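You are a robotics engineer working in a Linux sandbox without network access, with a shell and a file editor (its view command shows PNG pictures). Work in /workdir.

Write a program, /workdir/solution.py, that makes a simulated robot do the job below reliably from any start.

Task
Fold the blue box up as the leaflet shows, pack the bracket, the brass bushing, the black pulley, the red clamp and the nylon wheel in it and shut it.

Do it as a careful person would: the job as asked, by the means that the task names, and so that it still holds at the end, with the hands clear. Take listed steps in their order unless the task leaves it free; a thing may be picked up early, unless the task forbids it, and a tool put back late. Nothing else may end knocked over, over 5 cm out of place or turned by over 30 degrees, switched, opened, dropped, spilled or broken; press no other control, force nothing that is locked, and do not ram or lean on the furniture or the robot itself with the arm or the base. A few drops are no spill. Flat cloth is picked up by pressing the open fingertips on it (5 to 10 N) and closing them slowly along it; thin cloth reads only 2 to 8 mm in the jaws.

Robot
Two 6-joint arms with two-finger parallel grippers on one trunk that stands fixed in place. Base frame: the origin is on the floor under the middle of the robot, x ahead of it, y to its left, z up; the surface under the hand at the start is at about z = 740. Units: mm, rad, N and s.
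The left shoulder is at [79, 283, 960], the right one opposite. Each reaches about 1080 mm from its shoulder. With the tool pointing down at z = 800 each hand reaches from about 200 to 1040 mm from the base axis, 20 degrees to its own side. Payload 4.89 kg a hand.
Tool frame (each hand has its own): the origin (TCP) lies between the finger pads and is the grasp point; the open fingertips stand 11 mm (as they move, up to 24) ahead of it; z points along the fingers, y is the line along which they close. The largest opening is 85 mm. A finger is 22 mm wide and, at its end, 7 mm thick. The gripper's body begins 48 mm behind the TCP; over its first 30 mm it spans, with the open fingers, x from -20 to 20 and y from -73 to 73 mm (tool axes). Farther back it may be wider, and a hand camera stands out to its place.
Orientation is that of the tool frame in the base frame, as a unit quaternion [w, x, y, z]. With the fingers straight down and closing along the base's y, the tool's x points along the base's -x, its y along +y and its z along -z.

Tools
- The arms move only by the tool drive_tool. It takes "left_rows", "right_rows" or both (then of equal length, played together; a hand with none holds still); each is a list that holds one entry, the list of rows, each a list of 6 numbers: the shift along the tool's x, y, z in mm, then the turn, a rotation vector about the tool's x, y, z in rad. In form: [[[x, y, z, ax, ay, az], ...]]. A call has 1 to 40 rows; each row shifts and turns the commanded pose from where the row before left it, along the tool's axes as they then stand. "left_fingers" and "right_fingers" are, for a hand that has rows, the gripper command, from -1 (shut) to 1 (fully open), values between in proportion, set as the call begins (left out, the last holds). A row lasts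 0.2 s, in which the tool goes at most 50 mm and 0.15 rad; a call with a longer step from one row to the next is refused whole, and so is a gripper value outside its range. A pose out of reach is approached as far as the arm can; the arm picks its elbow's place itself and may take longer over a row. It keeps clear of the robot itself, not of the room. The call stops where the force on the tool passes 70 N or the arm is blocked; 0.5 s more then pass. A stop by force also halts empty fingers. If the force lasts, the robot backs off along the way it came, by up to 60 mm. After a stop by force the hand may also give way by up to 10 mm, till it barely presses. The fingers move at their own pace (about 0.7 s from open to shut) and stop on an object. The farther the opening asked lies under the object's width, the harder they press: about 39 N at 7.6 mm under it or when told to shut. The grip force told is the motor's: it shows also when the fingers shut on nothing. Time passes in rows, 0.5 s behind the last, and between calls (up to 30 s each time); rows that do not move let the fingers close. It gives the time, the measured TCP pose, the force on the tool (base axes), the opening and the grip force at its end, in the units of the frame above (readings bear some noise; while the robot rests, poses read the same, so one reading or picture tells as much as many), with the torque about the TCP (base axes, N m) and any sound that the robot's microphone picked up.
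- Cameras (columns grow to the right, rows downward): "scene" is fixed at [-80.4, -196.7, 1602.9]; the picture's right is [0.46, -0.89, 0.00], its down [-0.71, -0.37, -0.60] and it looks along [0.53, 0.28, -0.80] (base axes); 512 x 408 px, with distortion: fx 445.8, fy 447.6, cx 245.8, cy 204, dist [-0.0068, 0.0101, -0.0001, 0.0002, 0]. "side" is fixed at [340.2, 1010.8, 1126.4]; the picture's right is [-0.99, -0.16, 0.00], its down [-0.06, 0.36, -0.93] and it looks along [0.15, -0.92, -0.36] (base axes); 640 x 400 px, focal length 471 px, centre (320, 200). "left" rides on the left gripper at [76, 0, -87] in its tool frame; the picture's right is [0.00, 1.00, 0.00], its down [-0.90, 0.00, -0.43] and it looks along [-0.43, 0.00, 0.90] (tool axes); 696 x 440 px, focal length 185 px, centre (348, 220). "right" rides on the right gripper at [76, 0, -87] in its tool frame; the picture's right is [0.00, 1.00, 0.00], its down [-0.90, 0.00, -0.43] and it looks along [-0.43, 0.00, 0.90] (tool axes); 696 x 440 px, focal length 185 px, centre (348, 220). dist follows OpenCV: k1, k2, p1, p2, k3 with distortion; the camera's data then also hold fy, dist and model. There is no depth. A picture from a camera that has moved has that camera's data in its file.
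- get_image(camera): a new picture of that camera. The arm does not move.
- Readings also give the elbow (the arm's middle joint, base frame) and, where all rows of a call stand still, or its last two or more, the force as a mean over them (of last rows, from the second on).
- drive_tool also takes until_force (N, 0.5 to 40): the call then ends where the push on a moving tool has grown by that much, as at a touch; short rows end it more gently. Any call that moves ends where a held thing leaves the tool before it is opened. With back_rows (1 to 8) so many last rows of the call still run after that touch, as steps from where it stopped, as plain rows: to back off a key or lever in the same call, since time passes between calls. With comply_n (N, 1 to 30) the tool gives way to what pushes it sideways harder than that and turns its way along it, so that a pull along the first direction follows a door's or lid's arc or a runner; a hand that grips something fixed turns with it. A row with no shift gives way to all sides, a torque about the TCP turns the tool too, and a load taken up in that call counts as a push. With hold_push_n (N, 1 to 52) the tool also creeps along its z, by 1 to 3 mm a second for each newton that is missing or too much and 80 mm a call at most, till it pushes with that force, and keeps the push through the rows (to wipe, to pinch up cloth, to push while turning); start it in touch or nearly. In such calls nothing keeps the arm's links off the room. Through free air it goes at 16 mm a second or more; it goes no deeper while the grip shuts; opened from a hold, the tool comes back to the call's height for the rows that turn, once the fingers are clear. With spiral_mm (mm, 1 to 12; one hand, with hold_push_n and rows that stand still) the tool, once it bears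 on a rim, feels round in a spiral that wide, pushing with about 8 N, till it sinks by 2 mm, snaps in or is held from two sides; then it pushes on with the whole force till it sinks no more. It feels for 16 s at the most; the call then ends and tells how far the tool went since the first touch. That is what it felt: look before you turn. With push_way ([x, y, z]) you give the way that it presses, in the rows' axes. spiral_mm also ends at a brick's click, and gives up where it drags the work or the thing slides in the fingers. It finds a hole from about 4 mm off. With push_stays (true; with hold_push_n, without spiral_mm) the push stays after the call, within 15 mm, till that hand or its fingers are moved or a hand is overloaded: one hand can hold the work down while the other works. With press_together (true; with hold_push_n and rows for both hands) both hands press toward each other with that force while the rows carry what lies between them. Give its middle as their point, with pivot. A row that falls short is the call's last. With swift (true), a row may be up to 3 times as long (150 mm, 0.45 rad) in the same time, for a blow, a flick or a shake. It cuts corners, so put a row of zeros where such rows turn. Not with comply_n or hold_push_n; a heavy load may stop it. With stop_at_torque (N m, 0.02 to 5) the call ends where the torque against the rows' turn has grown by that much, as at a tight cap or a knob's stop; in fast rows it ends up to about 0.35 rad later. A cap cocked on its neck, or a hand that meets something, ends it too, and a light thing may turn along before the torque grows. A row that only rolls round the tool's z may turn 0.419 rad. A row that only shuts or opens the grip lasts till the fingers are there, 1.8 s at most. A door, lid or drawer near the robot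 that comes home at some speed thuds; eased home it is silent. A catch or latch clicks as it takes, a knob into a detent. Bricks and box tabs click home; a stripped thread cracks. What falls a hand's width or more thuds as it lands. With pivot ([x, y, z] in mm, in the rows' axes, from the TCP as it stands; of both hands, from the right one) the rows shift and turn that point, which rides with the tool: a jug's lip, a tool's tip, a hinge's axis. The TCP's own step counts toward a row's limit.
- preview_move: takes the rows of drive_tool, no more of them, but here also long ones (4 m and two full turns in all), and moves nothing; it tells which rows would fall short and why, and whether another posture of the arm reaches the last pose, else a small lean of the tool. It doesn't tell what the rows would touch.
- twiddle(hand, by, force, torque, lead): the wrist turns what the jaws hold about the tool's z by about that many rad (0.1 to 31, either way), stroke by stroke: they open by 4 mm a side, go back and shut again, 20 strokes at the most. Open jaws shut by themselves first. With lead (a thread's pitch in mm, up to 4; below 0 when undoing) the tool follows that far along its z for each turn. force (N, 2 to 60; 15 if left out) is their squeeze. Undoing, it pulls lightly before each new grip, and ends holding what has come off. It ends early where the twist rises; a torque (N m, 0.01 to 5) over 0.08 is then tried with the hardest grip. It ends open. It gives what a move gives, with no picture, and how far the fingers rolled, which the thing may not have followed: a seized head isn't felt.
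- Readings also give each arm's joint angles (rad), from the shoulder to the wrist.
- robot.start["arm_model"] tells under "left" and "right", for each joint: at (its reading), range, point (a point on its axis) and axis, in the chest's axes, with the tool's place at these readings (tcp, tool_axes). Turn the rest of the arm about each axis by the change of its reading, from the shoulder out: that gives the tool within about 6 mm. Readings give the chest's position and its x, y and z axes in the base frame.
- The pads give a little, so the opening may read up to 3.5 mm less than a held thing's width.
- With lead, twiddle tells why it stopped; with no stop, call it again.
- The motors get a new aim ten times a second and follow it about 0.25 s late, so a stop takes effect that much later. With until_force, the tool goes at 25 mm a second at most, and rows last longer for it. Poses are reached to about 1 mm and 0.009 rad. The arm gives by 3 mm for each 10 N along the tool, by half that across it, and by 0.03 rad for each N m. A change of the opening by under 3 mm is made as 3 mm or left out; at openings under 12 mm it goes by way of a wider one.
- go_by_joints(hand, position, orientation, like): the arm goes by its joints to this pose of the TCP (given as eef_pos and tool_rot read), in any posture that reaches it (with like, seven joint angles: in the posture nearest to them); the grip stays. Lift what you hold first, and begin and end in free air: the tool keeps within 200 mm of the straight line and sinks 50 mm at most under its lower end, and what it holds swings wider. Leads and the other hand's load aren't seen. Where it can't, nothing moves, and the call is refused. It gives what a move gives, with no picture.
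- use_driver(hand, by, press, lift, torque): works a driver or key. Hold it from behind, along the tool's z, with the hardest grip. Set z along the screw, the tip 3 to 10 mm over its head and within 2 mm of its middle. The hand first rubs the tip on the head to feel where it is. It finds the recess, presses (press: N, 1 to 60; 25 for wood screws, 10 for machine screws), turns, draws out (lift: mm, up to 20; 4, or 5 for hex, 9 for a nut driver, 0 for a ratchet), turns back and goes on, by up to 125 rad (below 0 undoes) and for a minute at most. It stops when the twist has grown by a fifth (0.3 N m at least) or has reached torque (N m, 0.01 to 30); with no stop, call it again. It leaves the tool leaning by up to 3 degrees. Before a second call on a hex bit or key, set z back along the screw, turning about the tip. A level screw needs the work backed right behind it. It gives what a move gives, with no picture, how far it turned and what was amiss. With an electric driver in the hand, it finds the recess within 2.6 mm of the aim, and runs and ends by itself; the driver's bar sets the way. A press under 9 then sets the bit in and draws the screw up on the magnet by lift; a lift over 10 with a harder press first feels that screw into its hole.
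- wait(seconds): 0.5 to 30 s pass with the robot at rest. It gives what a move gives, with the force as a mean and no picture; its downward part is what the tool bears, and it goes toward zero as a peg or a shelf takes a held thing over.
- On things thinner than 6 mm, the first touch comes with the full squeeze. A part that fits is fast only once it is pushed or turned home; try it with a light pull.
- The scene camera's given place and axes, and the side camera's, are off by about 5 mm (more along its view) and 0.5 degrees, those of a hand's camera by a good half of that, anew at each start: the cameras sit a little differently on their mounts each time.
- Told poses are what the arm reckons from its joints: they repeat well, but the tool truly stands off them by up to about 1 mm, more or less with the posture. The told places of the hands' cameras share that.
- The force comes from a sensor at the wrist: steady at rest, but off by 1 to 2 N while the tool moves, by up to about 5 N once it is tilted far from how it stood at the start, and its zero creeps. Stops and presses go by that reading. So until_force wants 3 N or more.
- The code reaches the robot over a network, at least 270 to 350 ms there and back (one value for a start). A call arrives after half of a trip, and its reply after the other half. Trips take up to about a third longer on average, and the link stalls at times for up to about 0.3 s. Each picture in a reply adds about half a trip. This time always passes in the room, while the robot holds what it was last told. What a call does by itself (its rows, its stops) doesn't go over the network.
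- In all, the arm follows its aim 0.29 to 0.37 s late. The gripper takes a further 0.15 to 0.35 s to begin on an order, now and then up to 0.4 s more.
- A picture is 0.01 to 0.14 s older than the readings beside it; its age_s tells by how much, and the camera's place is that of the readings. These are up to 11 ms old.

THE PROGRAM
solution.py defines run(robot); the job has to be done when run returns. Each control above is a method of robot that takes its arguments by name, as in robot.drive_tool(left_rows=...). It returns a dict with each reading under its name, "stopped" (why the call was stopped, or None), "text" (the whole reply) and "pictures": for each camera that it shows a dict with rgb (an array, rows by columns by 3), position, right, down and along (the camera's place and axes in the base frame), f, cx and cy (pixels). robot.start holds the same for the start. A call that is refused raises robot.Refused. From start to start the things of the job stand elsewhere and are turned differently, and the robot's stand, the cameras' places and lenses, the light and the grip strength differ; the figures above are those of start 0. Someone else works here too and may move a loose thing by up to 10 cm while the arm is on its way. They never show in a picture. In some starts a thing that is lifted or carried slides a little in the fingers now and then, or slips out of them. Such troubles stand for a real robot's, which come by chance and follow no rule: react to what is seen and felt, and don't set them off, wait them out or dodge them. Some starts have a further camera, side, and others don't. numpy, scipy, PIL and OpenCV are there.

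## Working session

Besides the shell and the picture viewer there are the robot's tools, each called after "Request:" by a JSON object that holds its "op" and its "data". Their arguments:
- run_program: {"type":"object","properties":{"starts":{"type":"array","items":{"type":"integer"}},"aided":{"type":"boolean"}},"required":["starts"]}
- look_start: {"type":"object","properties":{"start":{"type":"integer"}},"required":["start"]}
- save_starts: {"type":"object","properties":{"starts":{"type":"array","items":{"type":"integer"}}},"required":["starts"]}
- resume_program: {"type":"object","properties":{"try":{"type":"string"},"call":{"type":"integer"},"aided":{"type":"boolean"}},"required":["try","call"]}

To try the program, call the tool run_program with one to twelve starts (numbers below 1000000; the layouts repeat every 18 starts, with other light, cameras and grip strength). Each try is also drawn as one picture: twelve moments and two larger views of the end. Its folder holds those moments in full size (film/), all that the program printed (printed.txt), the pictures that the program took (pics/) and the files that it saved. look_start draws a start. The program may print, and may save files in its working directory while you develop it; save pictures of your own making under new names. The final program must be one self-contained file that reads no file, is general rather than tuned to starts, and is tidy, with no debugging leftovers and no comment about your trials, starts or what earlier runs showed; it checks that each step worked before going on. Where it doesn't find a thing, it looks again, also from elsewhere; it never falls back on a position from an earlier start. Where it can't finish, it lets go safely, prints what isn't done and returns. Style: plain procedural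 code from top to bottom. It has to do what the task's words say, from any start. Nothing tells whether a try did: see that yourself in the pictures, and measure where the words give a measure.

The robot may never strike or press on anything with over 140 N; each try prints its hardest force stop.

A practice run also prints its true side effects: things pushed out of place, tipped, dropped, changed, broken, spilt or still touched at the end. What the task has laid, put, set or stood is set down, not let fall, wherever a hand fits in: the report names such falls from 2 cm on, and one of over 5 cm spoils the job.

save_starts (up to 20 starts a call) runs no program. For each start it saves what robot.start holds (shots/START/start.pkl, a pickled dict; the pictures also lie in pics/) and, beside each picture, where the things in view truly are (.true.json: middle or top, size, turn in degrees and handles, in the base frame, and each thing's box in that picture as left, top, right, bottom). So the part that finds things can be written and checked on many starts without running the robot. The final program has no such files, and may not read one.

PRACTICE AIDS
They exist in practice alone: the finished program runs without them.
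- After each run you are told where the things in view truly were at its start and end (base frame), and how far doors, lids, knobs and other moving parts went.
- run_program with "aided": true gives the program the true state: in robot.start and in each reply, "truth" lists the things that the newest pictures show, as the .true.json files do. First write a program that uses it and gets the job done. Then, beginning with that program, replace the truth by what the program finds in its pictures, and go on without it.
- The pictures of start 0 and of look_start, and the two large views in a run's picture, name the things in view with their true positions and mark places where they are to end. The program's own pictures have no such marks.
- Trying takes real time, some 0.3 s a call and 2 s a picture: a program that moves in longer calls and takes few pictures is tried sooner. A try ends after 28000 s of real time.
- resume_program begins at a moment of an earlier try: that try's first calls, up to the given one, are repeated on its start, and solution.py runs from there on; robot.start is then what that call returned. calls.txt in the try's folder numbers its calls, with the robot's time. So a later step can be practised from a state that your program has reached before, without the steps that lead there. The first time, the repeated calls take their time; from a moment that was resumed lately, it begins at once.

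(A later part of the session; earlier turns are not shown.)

```bash
cd /workdir && cat src/e_room.py && cat build.sh && cat tmp/mk.sh && cat tmp/x3.py
```

```text
# ---------------------------------------------------------------- looking round
# Where a camera looks straight down from (x, y, z, yaw): a first round, and one for what that didn't show.
VIEWPOINTS = (
    {'left': [(520, 330, 1150, 60), (640, 200, 1150, 0), (560, 100, 1150, -90)],
     'right': [(520, -100, 1150, -60), (620, -100, 1150, 0), (560, 60, 1150, 90)]},
    {'left': [(480, 180, 1130, -40), (720, 160, 1200, 30)],
     'right': [(700, -250, 1150, -30), (680, -150, 1170, 60), (460, -220, 1100, 20)]},
)


def look_round(viewpoints):
    views = []
    for hand, points in viewpoints.items():
        park(OTHER[hand], hand)
        for *position, yaw in points:
            axes = rz(yaw) @ ry(25) @ DOWN
            views.append(look(hand, (position - axes @ CAMERA, axes)))
    park('right')
    return views


def locate_box(views, step=8):
    pose = climb(lambda pose: box_score(views, pose, job.folds), job.pose, [step, step, 0, step / 4], 3)[0]
    pose, agreeing = fit_box(views, pose)
    if agreeing < 25:
        raise Trouble('the box is not where it was')
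    job.pose = pose


def measure(views, creases, step=8):
    """Locate the box anew and measure the named creases, first roughly and then finely."""
    for offsets in [np.arange(-180, 181, 6)] * 2 + [np.arange(-9, 10)]:
        for name in creases:
            angles = np.clip(job.folds.get(name, 0) + offsets, -60 * name.endswith(('back wall', 'ear')), 100)
            job.folds[name] = fold_angle(views, name, np.unique(angles))
        locate_box(views, step)


def beyond_walls(points):
    """How far points on the table lie outside the walls of the tray; less than zero inside."""
    return np.abs((points - job.pose[:2]) @ rz(job.pose[3])[:2, :2]).max(-1) - 88


def slot_of(name):
    """The place of a part in the box."""
    return np.array([*box_to_base(job.pose, (*PARTS[name].slot, 0))[:2], job.pose[3]])


def find_missing(views, region):
    """Look within a region of the map for the parts whose places are not known."""
    for name in PARTS:
        place = None if name in job.places else find_part(views, name, region)
        if place is not None:
            job.places[name] = place


def survey():
    """Find the box and every part; the first time also the table, and how the cameras sit on their mounts."""
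    reach = np.min([np.linalg.norm(GRID - base, axis=2) for base in job.base.values()], axis=0)
    for hand in OTHER:
        rise(hand, 290)
    for viewpoints in VIEWPOINTS:
        views = look_round(viewpoints)
        if job.room is None:
            job.pose, agreeing = fit_box(views, find_blank(views, TABLE_HEIGHT), calibrate=True)
            if agreeing < 200:
                continue
            map_table(views)
        measure(views, ['back wall'] * bool(job.locked), step=24)
        if viewpoints is VIEWPOINTS[0]:
            job.places = {name: slot_of(name) for name in job.packed}
        if job.locked:
            find_missing([look('right', at((76, 0, 240), DOWN, TCP))], beyond_walls(GRID) < 60)
        find_missing(views, (job.inside > 6) & (job.room > 8) & (reach < FARTHEST + 110))
        if len(job.places) == len(PARTS):
            return
    raise Trouble('not found: ' + ', '.join(name for name in PARTS if name not in job.places))


def inspect(hand, y, *creases):
    """Look at the box from above, locate it anew and measure the named creases."""
    rise(hand, 130)
    park(OTHER[hand])
    measure([look(hand, at((56, y, 215 + 40 * sin(max(job.folds.get('back wall', 0), 0))), DOWN, TCP))], creases)


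def calibrate():
    """Look at the flat blank from several heights and sides, to learn exactly how each camera sits on its mount."""
    views = []
    for hand, y in (('left', 130), ('right', -20)):
        park(OTHER[hand])
        side = OUTWARD[hand]
        views += [look(hand, at((x, y, z), axes, TCP)) for x, z, axes in (
            (56, 215, DOWN), (30, 90, rz(-80 * side) @ DOWN), (20, 150, rz(60 * side) @ ry(25) @ DOWN),
            (30, 90, DOWN))]
    job.pose = fit_box(views, job.pose, calibrate=True)[0]


# ---------------------------------------------------------------- taking and setting down parts
def clearance(points, name):
    """How far points on the table lie from the other parts."""
    radii = {other: part.length / (2 if part.round else 1.75) for other, part in PARTS.items() if other != name}
    return np.min([np.linalg.norm(points - job.places[other][:2], axis=-1) - radii[other] for other in radii], axis=0)


def span(name, place, yaw):
    """How broad a part is between fingers that close at this yaw."""
    part = PARTS[name]
    return part.length if part.round or abs(sin(yaw - place[2])) > 0.1 else part.width


def best_grip(hand, name, place, leans=(0,), turnable=False, spare=0):
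    """The yaw and lean that keep the hand clearest as it takes a part here, in reach with so much to spare, or None."""
    grips = []
    for yaw in place[2] + np.arange(-180, 180, 10 if PARTS[name].round or turnable else 90):
        half = (PARTS[name].length if turnable else span(name, place, yaw)) / 2 + 16
        fingers, knuckles, sight, links, lens = (place[:2] + np.array(points) @ rz(yaw)[:2, :2].T for points in (
            [(x, y) for x in (-11, 0, 11) for y in (-half, half)],
            [(x, y) for x in (-13, 13) for y in (-half - 14, half + 14)], [(-40, 0)],
            [(0, y) for y in (-73, -55, 55, 73)], [(-100, 0), (45, 0)]))
        walls = beyond_walls(np.vstack([knuckles, sight])) * np.sign(beyond_walls(place[:2])) - 8 if job.locked else [8]
        merit = (4 * min(clearance(fingers, name).min(), read_map(job.room, fingers).min(), *walls, 8)
                 + min(read_map(job.room, links).min(), 25) + min(read_map(job.room, lens).min(), 25)
                 - abs(wrap(yaw - job.pose[3])) / 20 - half)
        for lean in leans:
            radius, middle = wrist_place(hand, over(place, 0, rz(yaw) @ ry(lean) @ DOWN))
            margins = radius - NEAREST, FARTHEST - radius, 160 - abs(wrap(yaw - middle)), links[:, 0].min() - BODY_FRONT
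            if min(margins) > spare:
                grips.append((merit - 3 * abs(lean), yaw, lean))
    return max(grips)[1:] if grips else None


def holding(name, place, height, grip):
    """The tool pose that holds a part with its foot so high over a place."""
    yaw, lean = grip
    tip = (0, 0, tip_ahead(PARTS[name].width))
    return over(place, height + 5 + 11 * abs(sin(lean)), rz(yaw) @ ry(lean) @ DOWN, tip)


def way_round(hand, start, end):
    """A point to go by, so that the way from one place to another keeps clear of bulky things and in reach."""
    points = np.vstack([(start[:2] + end[:2]) / 2, GRID[::8, ::8].reshape(-1, 2)])
    share = np.linspace(0, 1, 12)[:, None, None]
    ways = np.concatenate([place[:2] + (points - place[:2]) * share for place in (start, end)])
    radius = np.linalg.norm(ways - job.base[hand], axis=2)
    tight = np.maximum(np.maximum(100 - read_map(job.room, ways), NEAREST + 10 - radius), 0).mean(0)
    length = np.linalg.norm(points - start[:2], axis=1) + np.linalg.norm(points - end[:2], axis=1)
    return points[np.argmin(length * (1 + tight / 8))]


def take(hand, name, leans=(0,)):
    """Look at a part from close by, grip it and lift it a little. Returns the grip's yaw and lean."""
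    park(OTHER[hand])
    rise(hand, 160)
    shift = np.inf
    for _ in range(4):
        place = job.places[name]
        grip = best_grip(hand, name, place, leans)
        if grip is None:
            raise Trouble(f'the {name} is out of reach')
        if shift < 8:
            break
        rise(hand, 100)
        detour = way_round(hand, job.aim[hand][0], place)
        view = look(hand, holding(name, detour, 130, (grip[0], 0)), holding(name, place, 130, grip),
                    holding(name, place, 55, grip))
        for other in [name] + [other for other in PARTS if other not in job.packed and other != name]:
            near = np.linalg.norm(GRID - job.places[other][:2], axis=2) < (130 if other == name else 30)
            seen = find_part([view], other, near & (job.inside > 0) & (job.room > 8))
            if seen is not None:
                job.places[other] = seen
            elif other == name:
                raise Trouble(f'the {name} is not where it was')
        shift = np.linalg.norm(job.places[name][:2] - place[:2])
    travel(hand, holding(name, place, 55, grip), holding(name, place, 25, grip),
           opening=span(name, place, grip[0]) + 18, rest=2)
    descend(hand, holding(name, place, 0, grip))
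    move(hand, opening=0, rest=4)
    job.held = hand, name
    travel(hand, holding(name, place, 28, grip), step=15)
    check_grip()
    return grip


def check_grip():
    hand, name = job.held
    if job.reply[hand + '_grip_width'] < 12:
        job.held = None
        raise Trouble(f'the {name} is not in the fingers')


def set_down():
    """Lower the held part until it stands, let go and rise."""
    hand, name = job.held
    position, axes = job.aim[hand]
    if job.reply[hand + '_grip_width'] >= 12:
        move(hand, (position - UP * (height_of(hand, SHUT_TIP) + 2), axes), step=4, until_force=4)
    job.held = None
    move(hand, opening=job.reply[hand + '_grip_width'] + 12, rest=4)
    rise(hand, 100)


def put_aside(name, spots):
    """Carry a part to the nearest of the spots on the map that has room for it."""
    leans = (0, 12, -12, 24, -24)
    hand = 'right' if best_grip('right', name, job.places[name], leans) else 'left'
    grip = take(hand, name, leans)
    start = job.places[name]
    crowded = np.maximum(50 - clearance(GRID, name), 0) + np.maximum(100 - job.room, 0) + np.maximum(50 - job.inside, 0)
    cost = np.linalg.norm(GRID - start[:2], axis=2) + 12 * crowded
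    reach = FARTHEST - 20 + WRIST_BEHIND * abs(sin(grip[1]))
    cost[~spots | (np.linalg.norm(GRID - job.base[hand], axis=2) > reach)] = np.inf
    spot = GRID[np.unravel_index(cost.argmin(), cost.shape)]
    turned = best_grip(hand, name, np.array([*spot, 0]), grip[1:], turnable=True)
    if turned is None or np.isinf(cost.min()):
        raise Trouble(f'no place to put the {name}')
    travel(hand, holding(name, way_round(hand, start, spot), 28, grip), holding(name, spot, 28, turned), step=30)
    check_grip()
    set_down()
    job.places[name] = np.array([*spot, start[2] + turned[0] - grip[0]])


# ---------------------------------------------------------------- making room
# In the box frame: where fingers must find the table, the rim of what blank and fingers sweep, where the wrists go.
TOUCHED = [(x * side, y) for side in (-1, 1) for x, y in ((152, -48), (152, 48), (140, 200), (140, 266),
                                                          (48, -204), (48, 353))]
SWEPT = np.array([(x * side, y) for side in (-1, 1) for x, y in (
    (52, -222), (90, -195), (142, -145), (160, -100), (170, -50), (170, 0), (170, 50), (160, 120), (158, 195),
    (160, 270), (130, 310), (75, 345), (52, 372))[::side]], float)
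WRISTS = {'left': [(-157, 0), (157, 0), (-145, 233), (145, 233), (0, 359), (86, 390), (86, -100), (0, 200)],
          'right': [(0, -209), (125, -120), (-125, -120), (45, 125), (56, 40), (0, -300)]}


def choose_place():
    """The pose for the blank that leaves the widest margins to table edge, obstacles and the arms' limits."""
    middles = np.stack(np.meshgrid(np.arange(340, 760, 4), np.arange(-160, 300, 8)), -1).reshape(-1, 1, 2)
    parts = np.array([place[:2] for place in job.places.values()])
    choices = []
    for yaw in range(-48, 49, 3):
        axes = rz(yaw)[:2, :2]
        margins = [read_map(job.inside, middles + TOUCHED @ axes.T), read_map(job.room, middles + SWEPT @ axes.T) - 4]
        for hand, points in WRISTS.items():
            radius = np.linalg.norm(middles + points @ axes.T - job.base[hand], axis=2)
            margins += [radius - NEAREST, FARTHEST - 25 - radius]
        x, y = np.moveaxis((parts - middles) @ axes, 2, 0)
        cost = np.maximum(22 - np.hstack(margins).min(1), 0) ** 2 + 20 * ((np.abs(x) < 200) & (y > -255)).sum(1)
        cost += np.linalg.norm(middles[:, 0] - job.pose[:2], axis=1) / 10 + (abs(yaw) + abs(yaw - job.pose[3])) / 2
        choices.append((cost.min(), *middles[cost.argmin(), 0], job.pose[2], yaw))
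    return np.array(min(choices)[1:])


def slide_path():
    """Poses of the box from where it is to its place, first away from any obstacle or edge that it would graze."""
    rim = np.vstack([face for face in panel_faces({}, 500 * UP).values()])
    rim = np.vstack([rim, (rim + np.roll(rim, 1, 0)) / 2])
    goal = np.array([*job.goal[:2], job.pose[2], job.pose[3] + wrap(job.goal[3] - job.pose[3])])
    count = int(max(np.linalg.norm((goal - job.pose)[:2]) / 9, abs(goal[3] - job.pose[3]) / 1.5)) + 2
    paths = []
    for x, y in np.ndindex(6, 3):
        first, lead = np.array([*box_to_base(job.pose, (-16 * x, -16 * y, 0)), job.pose[3]]), 2 * max(x, y)
        path = np.vstack([np.linspace(job.pose, first, lead + 1)[:-1], np.linspace(first, goal, count)])
        swept = np.vstack([box_to_base(pose, rim) for pose in path[lead + 1:]])
        room, inside = (read_map(image, swept).min() for image in (job.room, job.inside))
        paths.append((min(room, 16) + np.clip(inside, -6, 6) / 3 - (x + y) / 6, path))
    return max(paths, key=lambda choice: choice[0])[1]


def slide_box():
    """Press on both ends of the blank with the shut fingers and slide it towards its place.

    The fingers creep over the card as they go, so they have to shift and turn farther than the card does."""
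    park('left', 'right')
    front = -40 if job.folds.get('front wall') else -115
    cramped = wrist_place('left', at((0, 260, 0), DOWN))[0] < NEAREST + 45
    posture = (ry(15) @ DOWN, (-11, 0, 24)) if cramped else (DOWN, SHUT_TIP)
    for hand, y, axes, tip in (('left', 260, *posture), ('right', front, DOWN, SHUT_TIP)):
        x = max((0, 40, -40),
                key=lambda x: min(read_map(job.inside, box_to_base(job.pose, (x, y, 0))), 50) - abs(x) / 9)
        travel(hand, at((x, y, 150), axes, tip), at((x, y, 33), axes, tip), opening=0)
        descend(hand, at((x, y, 12), axes, tip))
        press(hand, 10)
    job.pose[2] += height_of('right', SHUT_TIP) - CARD
    job.felt = True
    middle, paths = (0, (260 + front) / 2, 0), {hand: [] for hand in OTHER}
    pivot, poses = box_to_base(job.pose, middle), slide_path()
    for pose in poses:
        shift, angle = (box_to_base(pose, middle) - pivot) / 0.73, (pose[3] - job.pose[3]) / 0.66
        for hand, (position, axes) in job.aim.items():
            paths[hand].append((pivot + shift + rz(angle) @ (position - pivot), rz(angle) @ axes))
        if np.linalg.norm(shift) + 4 * abs(angle) > 220:
            break
    play(paths, until_force=25)
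    job.pose = poses[np.argmin([np.linalg.norm(position - job.aim['left'][0]) for position, _ in paths['left']])]
    rise('left', 40)
    rise('right', 40)
    park('right')
    locate_box([look('left', at((56, 100, 260), DOWN, TCP))], step=24)


def off_place():
    return np.linalg.norm((job.pose - job.goal)[:2]) + 4 * abs(wrap(job.pose[3] - job.goal[3]))


def make_room():
    """Put aside the parts that are in the way or out of the packing hand's reach, and slide the box to its place."""
    if job.goal is None:
        job.goal = choose_place()
    flat = not job.folds.get('back wall')
    rim = np.c_[SWEPT, np.zeros(len(SWEPT))]
    zone = distance_to(draw(job.room.shape, [cells(box_to_base(pose, rim)) for pose in slide_path()]) > 0)
    behind = (GRID - job.goal[:2]) @ rz(job.goal[3])[:2, 1]
    reach = np.linalg.norm(GRID - job.base['right'], axis=2)
    spots = (zone > 50) & (behind < -15) & (job.inside > 25) & (job.room > 50)
    spots &= (reach > NEAREST + 40) & (reach < FARTHEST - 40) & (GRID[..., 0] > BODY_FRONT + 80)
    for name in sorted(set(PARTS) - job.packed, key=lambda name: (not PARTS[name].round, name)):
        place = job.places[name]
        in_way = read_map(zone, place) < PARTS[name].length / 2 + 8 or read_map(behind, place) > 0
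        if flat and in_way or best_grip('right', name, place, spare=6) is None:
            put_aside(name, spots)
    if flat and (off_place() > 25 or not job.felt):
        for _ in range(6):
            slide_box()
            if off_place() < 10:
                return
        if off_place() > 25:
            raise Trouble('the box does not slide to its place')


#!/bin/sh
cd /workdir; cat src/*.py > solution.py; [ "$1" = d ] && cat dev/debug.py >> solution.py; python -c "import ast;ast.parse(open('solution.py').read())"; wc -l solution.py
#!/bin/sh
cd /workdir; cat src/*.py dev/debug.py dev/probe.py $1 > solution.py

STEPS = [('getting ready', lambda: None)]
_dt = _R.drive_tool
def _dt2(s, **k):
    r = _dt(s, **k)
    if r['stopped'] and 'limit' in r['stopped']:
        L('   TEXT', r['text'][:1500])
        for h in OTHER: L('   ', h, r[h + '_eef_pos'], r[h + '_joint angles'] if h + '_joint angles' in r else '', r[h + '_elbow'])
        for c in ('scene', 'left', 'right'): s.r.get_image(camera=c); _n[0] += 1
        _pk.dump(_state(), open('stop.pkl', 'wb'))
    return r
_R.drive_tool = _dt2
```

```bash
cd /workdir && cat src/a_head.py src/d_move.py
```

```text
"""Fold the blue box, pack the five parts in it and shut the lid."""
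from types import SimpleNamespace

import cv2
import numpy as np
from scipy.ndimage import distance_transform_edt
from scipy.spatial.transform import Rotation

job = SimpleNamespace()


class Trouble(Exception):
    """A step did not go as it should."""


# ---------------------------------------------------------------- moving the arms
# A tool pose is a pair: the TCP's position and the tool's axes, both in the base frame.
DOWN = np.diag([-1.0, 1.0, -1.0])
OTHER = {'left': 'right', 'right': 'left'}
OUTWARD = {'left': 1, 'right': -1}
TCP, CAMERA, SHUT_TIP = (0, 0, 0), (76, 0, -87), (0, 0, 24)
FULL_OPENING = 85
WRIST_BEHIND = 242
NEAREST, FARTHEST = 300, 905  # of a wrist from its arm's base axis
BODY_FRONT = 175


def tip_ahead(opening):
    """How far the fingertips stand ahead of the TCP."""
    return 24 - 53.8 * (0.996 - np.cos(np.arcsin(opening / 114.3 - 0.087)))


def at(point, axes, tip=SHUT_TIP):
    """The tool pose that puts a point of the tool at a point of the box frame, with axes given in that frame."""
    axes = rz(job.pose[3]) @ axes
    return box_to_base(job.pose, point) - axes @ tip, axes


def over(place, height, axes, tip=SHUT_TIP):
    """The tool pose that puts a point of the tool so high over a place on the table, with axes in the base frame."""
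    return np.array([place[0], place[1], job.pose[2] + height]) - axes @ tip, axes


def reading(hand):
    w, x, y, z = job.reply[hand + '_tool_rot']
    return np.array(job.reply[hand + '_eef_pos'], float), Rotation.from_quat([x, y, z, w]).as_matrix()


def wrist_place(hand, pose):
    """The wrist's distance from the arm's base axis, and the tool's yaw at which the last joint is centred."""
    x, y = (pose[0] - WRIST_BEHIND * pose[1][:, 2])[:2] - job.base[hand]
    radius = np.hypot(x, y)
    return radius, np.degrees(np.arctan2(y, x) + OUTWARD[hand] * np.arcsin(min(1, 134 / radius)))


def lean_and_yaw(hand, pose):
    """A tool's axes as a lean (rotation vector, degrees) and a yaw that keeps within the last joint's range."""
    axis = np.cross(-UP, pose[1][:, 2])
    lean = axis / (np.linalg.norm(axis) + 1e-12) * np.degrees(np.arctan2(np.linalg.norm(axis), -pose[1][2, 2]))
    upright = turn(lean, -1) @ pose[1] @ DOWN
    middle = wrist_place(hand, pose)[1]
    return np.array([*lean, middle + wrap(np.degrees(np.arctan2(upright[1, 0], upright[0, 0])) - middle)])


def glide(hand, start, end, step):
    """Poses from one pose to another, a row apart."""
    first, last = lean_and_yaw(hand, start), lean_and_yaw(hand, end)
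    angle = np.linalg.norm((last - first)[:3]) + abs(last[3] - first[3])
    count = int(max(np.linalg.norm(end[0] - start[0]) / step, angle / 8.4) + 0.999) or 1
    return [(position, turn(angles[:3], 1) @ rz(angles[3]) @ DOWN) for position, angles in zip(
        np.linspace(start[0], end[0], count + 1)[1:], np.linspace(first, last, count + 1)[1:])]


def drive(**arguments):
    try:
        job.reply = job.robot.drive_tool(**arguments)
    except job.robot.Refused as refusal:
        raise Trouble(f'a move was refused: {refusal}')
    job.clicks += str(job.reply.get('heard')).count('click')


def play(paths, **options):
    """Drive the hands through their poses. Returns whether a guarded move ended at a touch."""
    for first in range(0, max(map(len, paths.values())), 40):
        rows = {}
        for hand, path in paths.items():
            poses = [job.aim[hand]] + path[first:first + 40]
            rows[hand + '_rows'] = [[
                [*map(float, axes.T @ (ahead - here)), *map(float, Rotation.from_matrix(axes.T @ turned).as_rotvec())]
                for (here, axes), (ahead, turned) in zip(poses, poses[1:])]]
        drive(**rows, **options)
        job.aim.update({hand: path[first:first + 40][-1] for hand, path in paths.items()})
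        if job.reply['stopped'] or any(np.linalg.norm(reading(hand)[0] - job.aim[hand][0]) > 25 for hand in paths):
            job.aim.update({hand: reading(hand) for hand in paths})
            if 'until_force' in options and job.reply['stopped']:
                return True
            raise Trouble(job.reply['stopped'] or 'a pose was out of reach')
    return False


def move(hand, *poses, step=45, opening=None, rest=1, **options):
    path = [job.aim[hand]]
    for pose in poses:
        path += glide(hand, path[-1], pose, step)
    if opening is not None:
        options[hand + '_fingers'] = 2 * min(opening, FULL_OPENING) / FULL_OPENING - 1
    return play({hand: path[1:] + path[-1:] * rest}, **options)


def travel(hand, *poses, **options):
    """A move that ends in free air, where the readings show whether the commanded pose has drifted."""
    move(hand, *poses, **options)
    (position, axes), (aim, aimed) = reading(hand), job.aim[hand]
    job.aim[hand] = (position if np.linalg.norm(position - aim) > 1.5 else aim,
                     axes if Rotation.from_matrix(axes.T @ aimed).magnitude() > 0.009 else aimed)


def descend(hand, pose):
    """The last stretch down to something, slowly and guarded."""
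    if move(hand, pose, step=5, until_force=7):
        raise Trouble('something lies in the way of the fingers')


def press(hand, force, way=-UP, stays=False):
    """Press along a way of the base frame till the force is there. With stays, it lasts until the hand is moved."""
    position, axes = job.aim[hand]
    for _ in range(3):
        drive(**{hand + '_rows': [[[0.0] * 6] * 7]}, hold_push_n=force, push_way=[*map(float, axes.T @ way)],
              **({'push_stays': True} if stays else {}))
        felt = max(0, -way @ job.reply[hand + '_wrist_force'])
        job.aim[hand] = position + way * ((reading(hand)[0] - position) @ way + 0.3 * felt), axes
        if job.reply['stopped']:
            raise Trouble(job.reply['stopped'])
        if felt > 0.8 * force:
            return


def height_of(hand, tip):
    position, axes = reading(hand)
    return (position + axes @ tip)[2] - job.pose[2]


def rise(hand, height, step=45):
    """Draw back along the fingers until their tips are at least so high over the table."""
    position, axes = job.aim[hand]
    if height_of(hand, SHUT_TIP) < height - 3:
        way = axes[:, 2] / axes[2, 2] if axes[2, 2] < -0.7 else UP
        travel(hand, (position + way * (height - height_of(hand, SHUT_TIP)), axes), step=step)


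def park(*hands):
    """Take hands up and out to their own sides."""
    for hand in hands:
        aside = np.array([480, 500 * OUTWARD[hand], 1080.0])
        if np.linalg.norm(job.aim[hand][0] - aside) > 10:
            rise(hand, 160)
            travel(hand, (aside, DOWN))


def look(hand, *poses):
    if poses:
        travel(hand, *poses, opening=FULL_OPENING, rest=2)
    return make_view(hand, job.robot.get_image(camera=hand)['pictures'][hand])
```

```bash
cd /workdir && ls runs | tail -50 | tr '\n' ' '; echo; cat src/f_fold.py; cat dev/debug.py dev/probe.py
```

```text
077_start219 078_start219 079_start219 080_start219 081_start219 082_start220 082_start221 082_start222 082_start223 082_start224 082_start225 082_start226 082_start227 082_start228 082_start229 082_start230 082_start231 083_start1008 083_start1009 083_start1010 083_start1011 083_start1012 083_start1013 083_start1014 083_start1015 083_start1016 083_start1017 083_start1018 083_start1019 084_start1009 084_start1017 085_start1017 086_start1009 087_start1017 088_start1017 089_start234 089_start235 089_start237 089_start238 089_start243 089_start250 089_start261 090_start270 090_start271 090_start274 090_start275 090_start279 090_start280 090_start284 090_start297 
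# ---------------------------------------------------------------- folding
def hold(hand, x, y, force, lean=30, height=CARD):
    """Hold the box down with shut fingers, the hand leaning out to its own side.

    A raised lid is brought down to the table for this; the tray then rocks up, and the back wall keeps its crease."""
    side = OUTWARD[hand]
    axes, tip = rx(-lean * side) @ rz(-90 * side) @ DOWN, (11, 0, 24)
    slope = max(job.folds.get('back wall', 0), 0) * (y > BACK_EDGE[1])

    def spot(above, angle):
        return at(BACK_EDGE + rx(angle) @ ((x, y, height) - BACK_EDGE) + UP * above, axes, tip)

    park(OTHER[hand])
    rise(hand, 160)
    travel(hand, spot(157, slope), spot(25 + slope / 3, slope), opening=0)
    if slope:
        move(hand, *(spot(0, angle) for angle in np.arange(slope + 8, 4, -2.5)))
    descend(hand, spot(3, 0))
    press(hand, force, stays=True)
    if abs(height_of(hand, tip) - height) > 6:
        raise Trouble('the holding hand missed the box')


def across(name, middle, opening, camera_outside=True):
    """Poses for working a crease with the side faces of both fingers, by their distance from it and their height."""
    _, crease, way, _ = PANELS[name]
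    hinge, way = np.array([crease[0], crease[1] or middle, 0]), np.array([*way, 0])
    axes = rz(np.degrees(np.arctan2(way[1], way[0])) + 180 * camera_outside) @ DOWN
    tip = (-11 if camera_outside else 11, 0, tip_ahead(opening))

    def spot(distance, height, lean=0):
        return at(hinge + way * distance + UP * height, turn(np.cross(UP, way), lean) @ axes, tip)

    return spot


def find_table(hand, spot, distance, opening):
    """Set the fingertips on the table beside the card. Returns their height there."""
    travel(hand, spot(distance, 160), spot(distance, 30), opening=opening)
    descend(hand, spot(distance, 3))
    press(hand, 5)
    height = height_of(hand, (0, 0, tip_ahead(opening)))
    if not -2.5 < height < 2:
        raise Trouble('the fingers did not find the table beside the card')
    return height - 0.1


def lift_edge(hand, spot, length, opening):
    """Raise a flat panel by pushing on its edge: once to start the crease, then again from below."""
    table = find_table(hand, spot, length + 5, opening)
    move(hand, *(spot(length + gap, table) for gap in (1, -1.5, -4, -6, -7.5, -9, -9)),
         *(spot(length * cos(angle) - 9, table + length * sin(angle)) for angle in (6.5, 13, 19.5, 26)), rest=0)
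    move(hand, spot(length + 3, table + length * sin(26)), spot(length + 3, table + 4),
         *(spot(length + gap, table + 1) for gap in (2, 2, -2.5, -6)),
         *(spot((length - 6) * cos(angle), min(table + 1 + length * (sin(angle) - sin(7)), length - 12))
           for angle in range(15, 66, 8)), rest=0)


# For each panel that is bent over the blank: where the right hand holds and how it leans, the panel's length, the
# working fingers' opening and radius, how far and how long the panel is bent, and the least angle it has to keep.
CREASES = {
    'left side': ((48, -15), 30, 49, 85, 38, 159, 12, 85),
    'right side': ((-55, -35), 30, 49, 85, 38, 158, 12, 85),
    'left wing': ((45, 190), 15, 41.5, 60, 31, 163, 6, 89),
    'right wing': ((-30, 172), 21, 41.5, 60, 31, 163, 6, 89),
    'flap': ((0, 180), 15, 44, 85, 33, 125, 0, 55),
}


def crease(name):
    """Bend a panel well past upright, so that it springs back to where it is needed."""
    place, lean, length, opening, radius, bend, seconds, least = CREASES[name]
    of_lid, outward = PANELS[name][0] == 'lid', 10 * ('wing' in name)
    spot = across(name, 234 * of_lid, opening, camera_outside=not name.startswith('right'))
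    for _ in range(3):
        if job.folds.get(name, 0) >= least:
            return
        hold('right', *place, 40, lean)
        if job.folds.get(name, 0) < 40:
            lift_edge('left', spot, length, opening)
        else:
            bend = min(bend + (least + 4 - job.folds[name]) * 1.5, 170)
            travel('left', spot(length, 160), spot(length, 25), opening=opening)
        move('left', *(spot(radius * cos(angle) + 1.4 * sin(angle), radius * sin(angle) + 1.4 * (1 - cos(angle)),
                            min(outward, (angle - 80) / 4)) for angle in [*np.arange(80, bend, 10), bend]), rest=2)
        if seconds:
            job.robot.wait(seconds=seconds)
        travel('left', spot(-10, radius - 1, outward), spot(25, radius - 1), spot(25, 80), step=20)
        rise('left', 160 + 60 * of_lid)
        if of_lid:
            rise('right', 110, step=5)
        inspect('left', 60 + 60 * of_lid, *['back wall'] * of_lid, name)
        job.folds[name] = min(job.folds[name], 90)
    if job.folds[name] < least:
        raise Trouble(f'the {name} does not stay up')


def swing_ear(hand, name, axes):
    """Sweep an ear round the corner of its side wall with the shut fingers, and stand that wall up again.

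    The fingers begin low and far out on the ear: a wall that is pushed over jams the ear's tip on the card."""
    x, y = np.sign(PANELS[name][3][0])

    def behind(angle, above=0):
        radius, height = (np.interp(angle, (30, 120), ends) for ends in ((52, 36), (10, 15)))
        along, ahead = np.array([-x * sin(angle), y * cos(angle), 0]), np.array([-x * cos(angle), -y * sin(angle), 0])
        thickness = 1.4 + 11 * abs(ahead @ axes[:, 0]) + 6.5 * abs(ahead @ axes[:, 1])
        return at((x * 91.5, y * 83.5, height + above) + radius * along - ahead * thickness, axes)

    def beside(gap, height):
        return at((x * (99.4 + gap), y * 40, height), axes)

    travel(hand, behind(-60, 120), behind(-60, 55), opening=0)
    descend(hand, behind(-60))
    if move(hand, *map(behind, np.linspace(-60, 153, 22)), until_force=10):
        raise Trouble(f'the {name} is stuck')
    job.robot.wait(seconds=3)
    travel(hand, *map(behind, (120, 85, 75)), behind(75, 65))
    if not job.locked:
        travel(hand, beside(22, 80), *(beside(gap, 30) for gap in (22, 6, -1.5, -1.5, 8)), beside(10, 80))
    rise(hand, 130)


def fold_ears(end):
    """Turn in both ears at the front or the back."""
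    holder, y = ('left', 64) if end == 'front' else ('right', -20)
    hand, ears = OTHER[holder], [f'{side} {end} ear' for side in ('right', 'left')]
    hold(holder, 0, y, 25)
    for name in ears:
        if job.folds.get(name, 0) < 60:
            swing_ear(hand, name, rz(-90 * OUTWARD[hand]) @ DOWN)
    inspect(hand, 0, *ears)
    job.folds.update({name: min(job.folds[name], 85) for name in ears})
    if min(job.folds[name] for name in ears) < 60:
        raise Trouble(f'a {end} ear still sticks out')


def holds_card(hand):
    return 0.3 < job.reply[hand + '_grip_width'] < 13


def pinch(hand, what):
    """Shut the fingers on card, and check that it is between them."""
    move(hand, opening=0, rest=4)
    if not holds_card(hand):
        raise Trouble(f'the {what} is not in the fingers')


def tipped(tilt, point, axes):
    """A tool pose that rides with the tray as it tips forward on its front edge, or back on its back edge."""
    edge = FRONT_EDGE if tilt > 0 else BACK_EDGE
    return at(edge + rx(tilt) @ (point - edge), rx(tilt) @ axes, TCP)


def on_wall(tilt, back=0):
    return tipped(tilt, (0, -83, 40 + back), DOWN)


def roll_front_wall():
    """Raise the front wall, roll the inner wall over the ears and push it home."""
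    spot = across('front wall', 0, FULL_OPENING)

    def with_edge(angle):
        # The edge does not slide on the fingers: off its own arc, the wall would buckle at its upper creases.
        radius = np.interp(angle, (12, 45), (98, 101.5))
        return spot(radius * cos(angle), table - 2 + radius * sin(angle))

    def over_ears(angle):
        radius = np.interp(angle, (0, 50), (22, 26))
        return spot(1.4 * cos(angle) - radius * sin(angle), 50.4 + radius * cos(angle) + 1.4 * sin(angle))

    hold('left', 0, 74, 40)
    if job.folds.get('front wall', 0) < 25:
        table = find_table('right', spot, 111.5, FULL_OPENING)
        move('right', *(spot(distance, table) for distance in (107.5, 105, 103, 101, 99.5, 99.5)),
             *(spot(52.5 + 47 * cos(angle), table + 54 * sin(angle)) for angle in np.linspace(7.6, 38, 5)))
        move('right', spot(109.5, 30), spot(109.5, table + 4), spot(108.5, table + 1))
        move('right', spot(103.5, table + 1), spot(100.5, table + 2), *map(with_edge, range(8, 81, 6)))
        move('right', spot(8, 85), spot(0, 72), step=8)
    else:
        travel('right', spot(75, 160), spot(75, 30), opening=FULL_OPENING)
        move('right', spot(25, 30), spot(3, 40), spot(3, 60), spot(0, 72), step=10)
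    job.folds.update({'front wall': 60, 'wall top': 50, 'inner wall': 50})
    move('right', *map(over_ears, (10, 20, 30, 30, 30, *range(35, 91, 5))))
    if move('right', spot(-44, 50), spot(-52, 45), spot(-53, 35), spot(-51, 22), step=5, until_force=25):
        raise Trouble('the inner wall is caught on an ear')
    press('left', 50, stays=True)
    move('right', *(at((0, y, z), rx(-15) @ rz(90) @ DOWN, (11, 0, 11)) for y, z in ((-48, 14), (-58, 9))), step=3)
    for force in (15, 22, 30):
        press('right', force, way=-rz(job.pose[3])[:, 1])
    position, axes = job.aim['right']
    travel('right', *((position + rz(job.pose[3]) @ (0, 28, z), axes) for z in (3, 90)), step=15)
    inspect('right', 0, 'front wall')


def lock_front_wall():
    """Fold the front wall and press its tabs into their slots."""
    if job.folds.get('front wall', 0) < 80:
        roll_front_wall()
    if job.folds['front wall'] < 80:
        raise Trouble('the front wall does not stay up')
    axes = rz(90) @ DOWN
    for x in (0, -50, 50):
        travel('right', at((x, -83, 110), axes), at((x, -83, 60), axes), opening=0)
        for force in (8, 28):
            press('right', force)
        home = job.clicks >= 2 or height_of('right', SHUT_TIP) < 52.3
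        rise('right', 110)
        if home:
            break
        travel('right', on_wall(0, 95), on_wall(0, 50), opening=34)
        descend('right', on_wall(0, -9))
        pinch('right', 'front wall')
        move('right', opening=34, rest=4)
        rise('right', 110)
    else:
        raise Trouble('the tabs are not in their slots')
    job.folds.update({name: 90 for name in ('wall top', 'inner wall', 'left front ear', 'right front ear')})
    inspect('right', 0, 'front wall', 'left side', 'right side')
    if job.folds['front wall'] < 85:
        raise Trouble('the front wall is not locked')
    job.folds['front wall'] = 90
    job.locked = {'front wall', 'wall top', 'inner wall', 'left side', 'right side'}


def level_tray():
    """Where the box has stayed rocked back, take it by the front wall and stand the tray on the table."""
    tilt = job.folds['back wall']
    if tilt < -4:
        park('left')
        travel('right', on_wall(tilt, 110), on_wall(tilt, 50), opening=40)
        descend('right', on_wall(tilt))
        pinch('right', 'front wall')
        move('right', *map(on_wall, np.linspace(tilt, 0, 14)))
        move('right', opening=34, rest=4)
        inspect('right', 0, 'back wall')
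    if job.folds['back wall'] < -4:
        raise Trouble('the tray does not stand on the table')


def raise_back_wall():
    """Tip the tray forward to hand the lid to the other hand, set it back and crease the back wall upright.

    The wall springs half way back, which leaves the box open."""
    def on_flap(tilt, angle, back=0):
        return tipped(tilt, (0, 86.5, 1.4) + rx(angle) @ (0, 218 + back, 0), rx(angle - 90) @ DOWN)

    inspect('right', 0, 'back wall')
    level_tray()
    start = job.folds['back wall']
    if start >= 28:
        return
    tilts = np.linspace(36 - start, 0, 13)
    travel('right', on_wall(0, 110), on_wall(0, 50), opening=34)
    descend('right', on_wall(0))
    try:
        pinch('right', 'front wall')
        move('right', *map(on_wall, tilts[::-1]))
        travel('left', on_flap(tilts[0], start, 85), opening=70)
        move('left', on_flap(tilts[0], start), step=15)
        pinch('left', 'lid')
        play({'right': [on_wall(tilt) for tilt in tilts], 'left': [on_flap(tilt, 36 - tilt) for tilt in tilts]})
        move('left', *(on_flap(0, angle) for angle in range(40, 91, 5)))
        job.robot.wait(seconds=4)
        move('left', *(on_flap(0, angle) for angle in range(85, 39, -5)))
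    finally:
        move('left', opening=70, rest=4)
        position, axes = job.aim['left']
        travel('left', (position - 85 * axes[:, 2], axes))
        move('right', on_wall(0), step=3)
        move('right', opening=34, rest=4)
    inspect('right', 0, 'back wall')
    if job.folds['back wall'] < 28:
        raise Trouble('the back wall does not stay up')


# ---------------------------------------------------------------- packing and shutting
def pack(name):
    """Carry a part low to the box, lift it over the middle of the front wall and stand it in its place."""
    grip = take('right', name)
    start, slot = job.places[name], slot_of(name)
    detour = way_round('right', start, slot)
    if np.linalg.norm(detour - job.pose[:2]) < 190:
        detour = job.pose[:2] + (start[:2] - job.pose[:2]) * min(190 / np.linalg.norm(start[:2] - job.pose[:2]), 1)
    outside = job.pose[:2] + (detour - job.pose[:2]) * min(190 / np.linalg.norm(detour - job.pose[:2]), 1)
    front = box_to_base(job.pose, (0, -130, 0)) if beyond_walls(start[:2]) > 0 else start
    square = job.pose[3], 0
    travel('right', holding(name, detour, 28, grip), holding(name, outside, 28, grip), holding(name, outside, 64, grip),
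           holding(name, front, 64, square), holding(name, slot, 64, square), step=30)
    check_grip()
    travel('right', holding(name, slot, 28, square), step=20)
    set_down()
    for pose in (holding(name, slot, 100, square), at((56, 0, 215), DOWN, TCP)):
        place = find_part([look('right', pose)], name, beyond_walls(GRID) < -13)
        if place is not None:
            job.places[name] = place
            job.packed.add(name)
            return
    raise Trouble(f'the {name} is not seen in the box')


def on_lid(elevation, along, above):
    """A point by its distance along the lid from the top of the upright back wall, and above the lid."""
    return (0, 86.5, 50.9) + rx(-elevation) @ (0, -along, above)


def lower_lid():
    """One hand brings the lid over; the other's open fingers bend the flap in and lead it behind the front wall."""
    upright, opening = rz(-90) @ DOWN, 70
    leaning, corner = rx(-40) @ upright, (-11, 0, 24)

    def behind_wall(angle):
        return at((0, 88 + 212.5 * cos(angle), 212.5 * sin(angle) - 25), upright, corner)

    def behind_lid(elevation, along=75):
        slide = 22 * (elevation < 40)
        return at(on_lid(elevation, along - slide, 1.4) - slide * leaning[:, 0], leaning, corner)

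    def astride(elevation, along, depth=25, back=0):
        # One fingertip lies on the lid, the other in front of the flap, so deep under the lid's plane.
        axes = rx(np.degrees(np.arcsin((depth + CARD / 2) / opening)) - elevation) @ DOWN
        return at(on_lid(elevation, along, -depth) - back * axes[:, 2], axes, (0, -opening / 2, tip_ahead(opening)))

    def backstop(y, z):
        return at((0, y, z), rx(-30) @ upright, corner)

    start = min(job.folds['back wall'], 45) - 5
    hold('right', 0, -83, 15, height=52)
    y, z = 116 + 212.5 * cos(start), 212.5 * sin(start) - 27
    travel('left', at((0, y, 230), upright, corner), at((0, y, z), upright, corner), opening=0)
    move('left', *map(behind_wall, np.arange(90, start - 1, -5)[::-1]))
    move('left', behind_lid(90, 135), behind_lid(90), step=20)
    move('left', *map(behind_lid, range(85, 47, -5)))
    travel('right', at((0, -120, 90), rx(30) @ rz(90) @ DOWN, (11, 0, 24)))
    travel('right', at((0, -160, 200), rx(-4) @ DOWN, (0, -opening / 2, tip_ahead(opening))), opening=opening)
    move('left', *map(behind_lid, (45, 40, 35, 30, 28)))
    move('right', astride(28, 188, back=60), astride(28, 188), astride(25, 188), step=20)
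    move('left', backstop(110, 100), backstop(105, 38), backstop(88, 38), step=20)
    move('right', astride(25, 155), step=5)
    move('right', *(astride(elevation, 155) for elevation in (22, 19, 17, 17, 15, 13.5, 12)), step=5)
    move('right', astride(9.5, 160, 18), astride(7, 168, 12), astride(4, 174, 4), astride(1, 176, -4),
         astride(-1.5, 176, -8), step=3, rest=2, until_force=20)
    rise('right', 110, step=15)
    travel('left', backstop(130, 60))


def lid_angle():
    """Measure the lid's crease from both sides, after giving it time to spring open."""
    park('left')
    rise('right', 230)
    job.robot.wait(seconds=5)
    views = [look('right', at((x, -40, 240), DOWN, TCP)) for x in (-60, 90)]
    job.folds.update({'back wall': 88, 'flap': 88})
    job.folds['lid'] = fold_angle(views, 'lid', np.arange(0, 97, 3))
    locate_box(views)
    job.folds['lid'] = fold_angle(views, 'lid', np.arange(0, 97, 1))
    return job.folds['lid']


def shut_lid():
    if job.folds.get('lid', 0) < 75:
        inspect('right', 0)
        lower_lid()
    else:
        hold('right', 0, -60, 10, height=52)
    if lid_angle() < 88:
        raise Trouble('the lid stands open')


# ---------------------------------------------------------------- the job
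STEPS = [
    ('getting ready', calibrate),
    ('folding the left side', crease, 'left side'),
    ('folding the right side', crease, 'right side'),
    ('turning in the front ears', fold_ears, 'front'),
    ('locking the front wall', lock_front_wall),
    ('turning in the back ears', fold_ears, 'back'),
    ('raising the back wall', raise_back_wall),
    ('folding the left wing', crease, 'left wing'),
    ('folding the right wing', crease, 'right wing'),
    ('folding the flap', crease, 'flap'),
    ('standing the tray on the table', level_tray),
    *((f'packing the {name}', pack, name) for name in PARTS),
    ('shutting the lid', shut_lid),
]


def withdraw():
    """Set down or let go what is held, back the fingers out of the work and take both hands aside."""
    for _ in range(2):
        try:
            if job.held:
                set_down()
            for hand in ('right', 'left'):
                if holds_card(hand):
                    move(hand, opening=34, rest=4)
                rise(hand, 200)
            park('right', 'left')
            return
        except Trouble as trouble:
            print(f'While withdrawing: {trouble}')


def run(robot):
    job.__dict__.update(
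        robot=robot, reply=robot.start, pose=np.array([0.0, 0.0, TABLE_HEIGHT, 0.0]), goal=None, felt=False,
        folds={}, locked=set(), places={}, packed=set(), held=None, clicks=0, room=None, inside=None,
        trim={hand: np.zeros(7) for hand in OTHER},
        base={hand: np.array(robot.start['arm_model'][hand]['point'][0][:2]) for hand in OTHER})
    job.aim = {hand: reading(hand) for hand in OTHER}
    surveyed = False
    for number, (title, step, *arguments) in enumerate(STEPS):
        for _ in range(6):
            try:
                if not surveyed:
                    survey()
                    make_room()
                    surveyed = True
                step(*arguments)
                break
            except Trouble as trouble:
                print(f'While {title}: {trouble}')
                withdraw()
                surveyed = False
        else:
            print('Not done: ' + ', '.join(left[0] for left in STEPS[number:]))
            return
    withdraw()
    print('The box is folded, packed and shut.')


# ---- development logging
import traceback as _tb, pickle as _pk
np.set_printoptions(precision=1, suppress=True, linewidth=220)
_f = open('log.txt', 'w', buffering=1); _T = {}; _n = [0]
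def L(*a): print(*a, file=_f)
def _where(): return '>'.join(f.name for f in _tb.extract_stack() if f.name in globals() and f.name not in ('run', 'move', 'play', 'drive', 'travel', '_where', 'wrap') and not f.name.startswith('_'))
class _R:
    def __init__(s, r): s.r = r; s.start = r.start; s.Refused = r.Refused
    def wait(s, **k): _n[0] += 1; return s.r.wait(**k)
    def drive_tool(s, **k):
        _n[0] += 1; r = job.reply = s.r.drive_tool(**k)
        for h in OTHER:
            if h + '_rows' in k:
                p, R = reading(h); w = r[h + '_grip_width']
                L(f"#{_n[0]} {r['t']:.0f}s {_where()} {h[0].upper()}", base_to_box(job.pose, p + R[:, 2] * tip_ahead(w)), 'F', np.array(r[h + '_wrist_force']) @ rz(job.pose[3]), 'w', w, r['stopped'] or '', r.get('heard') or '', 'SHORT' if 'out of reach' in r['text'] else '')
        return r
    def get_image(s, **k):
        _n[0] += 1; g = s.r.get_image(**k); t = g.get('truth') or []
        for x in t['things'] if isinstance(t, dict) else t: _T[x['name']] = x
        L(f'#{_n[0]} PIC', k['camera'], _where()); return g
def _truth():
    b = _T.get('blue box')
    if not b: return ''
    return f"err {job.pose[[0, 1, 3]] - [*b['centre'][:2], b['yaw']]} true " + ' '.join(f"{''.join(w[0] for w in k[9:].split())}={v['now']:.0f}" for k, v in _T.items() if k.startswith('blue box') and abs(v.get('now', 0)) > 1.5)
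def _after(name, text):
    f = globals()[name]
    def _g(*a, **k):
        try: return f(*a, **k)
        finally: L('==', name, *[x for x in a if isinstance(x, str)], text(*a))
    globals()[name] = _g
_pose = lambda *a: f"{job.pose} {_truth()}"
_after('inspect', lambda h, y, *c: f"{[job.folds.get(n) for n in c]} {_pose()}")
_after('lid_angle', lambda: f"{job.folds.get('lid')} {_pose()}")
_after('slide_box', lambda: f"goal {job.goal} {_pose()}")
_after('survey', lambda: f"{_pose()} {job.places}")
_after('calibrate', lambda: f"{_pose()} {job.trim}")
_after('take', lambda h, n, *a: f"{job.places.get(n)}")
STEPS[0] = (STEPS[0][0], calibrate)
def _state(): return {k: v for k, v in job.__dict__.items() if k not in ('robot', 'reply')}
def _snap(k, title, f):
    def _g(*a):
        L('== STEP', k, title, 'after call', _n[0]); _pk.dump((k, _state()), open(f'snap_{_n[0]}.pkl', 'wb')); return f(*a)
    return _g
STEPS = [(s[0], _snap(k, s[0], s[1]), *s[2:]) for k, s in enumerate(STEPS)]
def _resume(robot, state, first, last=99):
    job.__dict__.update(state); job.robot = _R(robot); job.reply = robot.start
    for title, step, *arguments in STEPS[first:last]:
        try: step(*arguments)
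        except Trouble as t: print(title, t); L('== TROUBLE', t); return
_run = run
def run(robot):
    try: _run(_R(robot))
    finally: _pk.dump({k: v for k, v in job.__dict__.items() if k not in ('robot', 'reply')}, open('job.pkl', 'wb'))


def _state_of(path): return _pk.load(open('/workdir/runs/' + path, 'rb'))[1]
def T(tag='', cams=('right',)):
    for c in cams: g = job.robot.get_image(camera=c)
    t = g.get('truth') or []
    t = t['things'] if isinstance(t, dict) else t
    b = [x for x in t if x['name'] == 'blue box']
    L('   TRUTH', tag, base_to_box(job.pose, b[0]['centre'])[:2] if b else '', ' '.join(f"{''.join(w[0] for w in x['name'][9:].split())}={x['now']:.1f}" for x in sorted(t, key=lambda x: x['name']) if x['name'].startswith('blue box') and abs(x.get('now', 0)) > 1.5 and (x.get('now') > 0 or 'ear' not in x['name'])))
def _begin(robot, path):
    job.__dict__.update(_state_of(path)); job.robot = _R(robot); job.reply = robot.start
def _loop(first, last=99):
    surveyed = True
    for number, (title, step, *arguments) in list(enumerate(STEPS))[first:last]:
        for _ in range(4):
            try:
                if not surveyed:
                    survey(); make_room(); surveyed = True
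                step(*arguments); break
            except Trouble as trouble:
                print(f'While {title}: {trouble}'); L('== TROUBLE', trouble); withdraw(); surveyed = False
        else:
            print('Not done', title); return
    withdraw()
def P(tag=''):
    L('== PARTS', tag, *[f"{n}:{base_to_box(job.pose, _T[n]['centre'])} yaw {_T[n].get('yaw')} tilt {_T[n].get('tilt')}" for n in PARTS if n in _T and (not tag or n == tag)])
```

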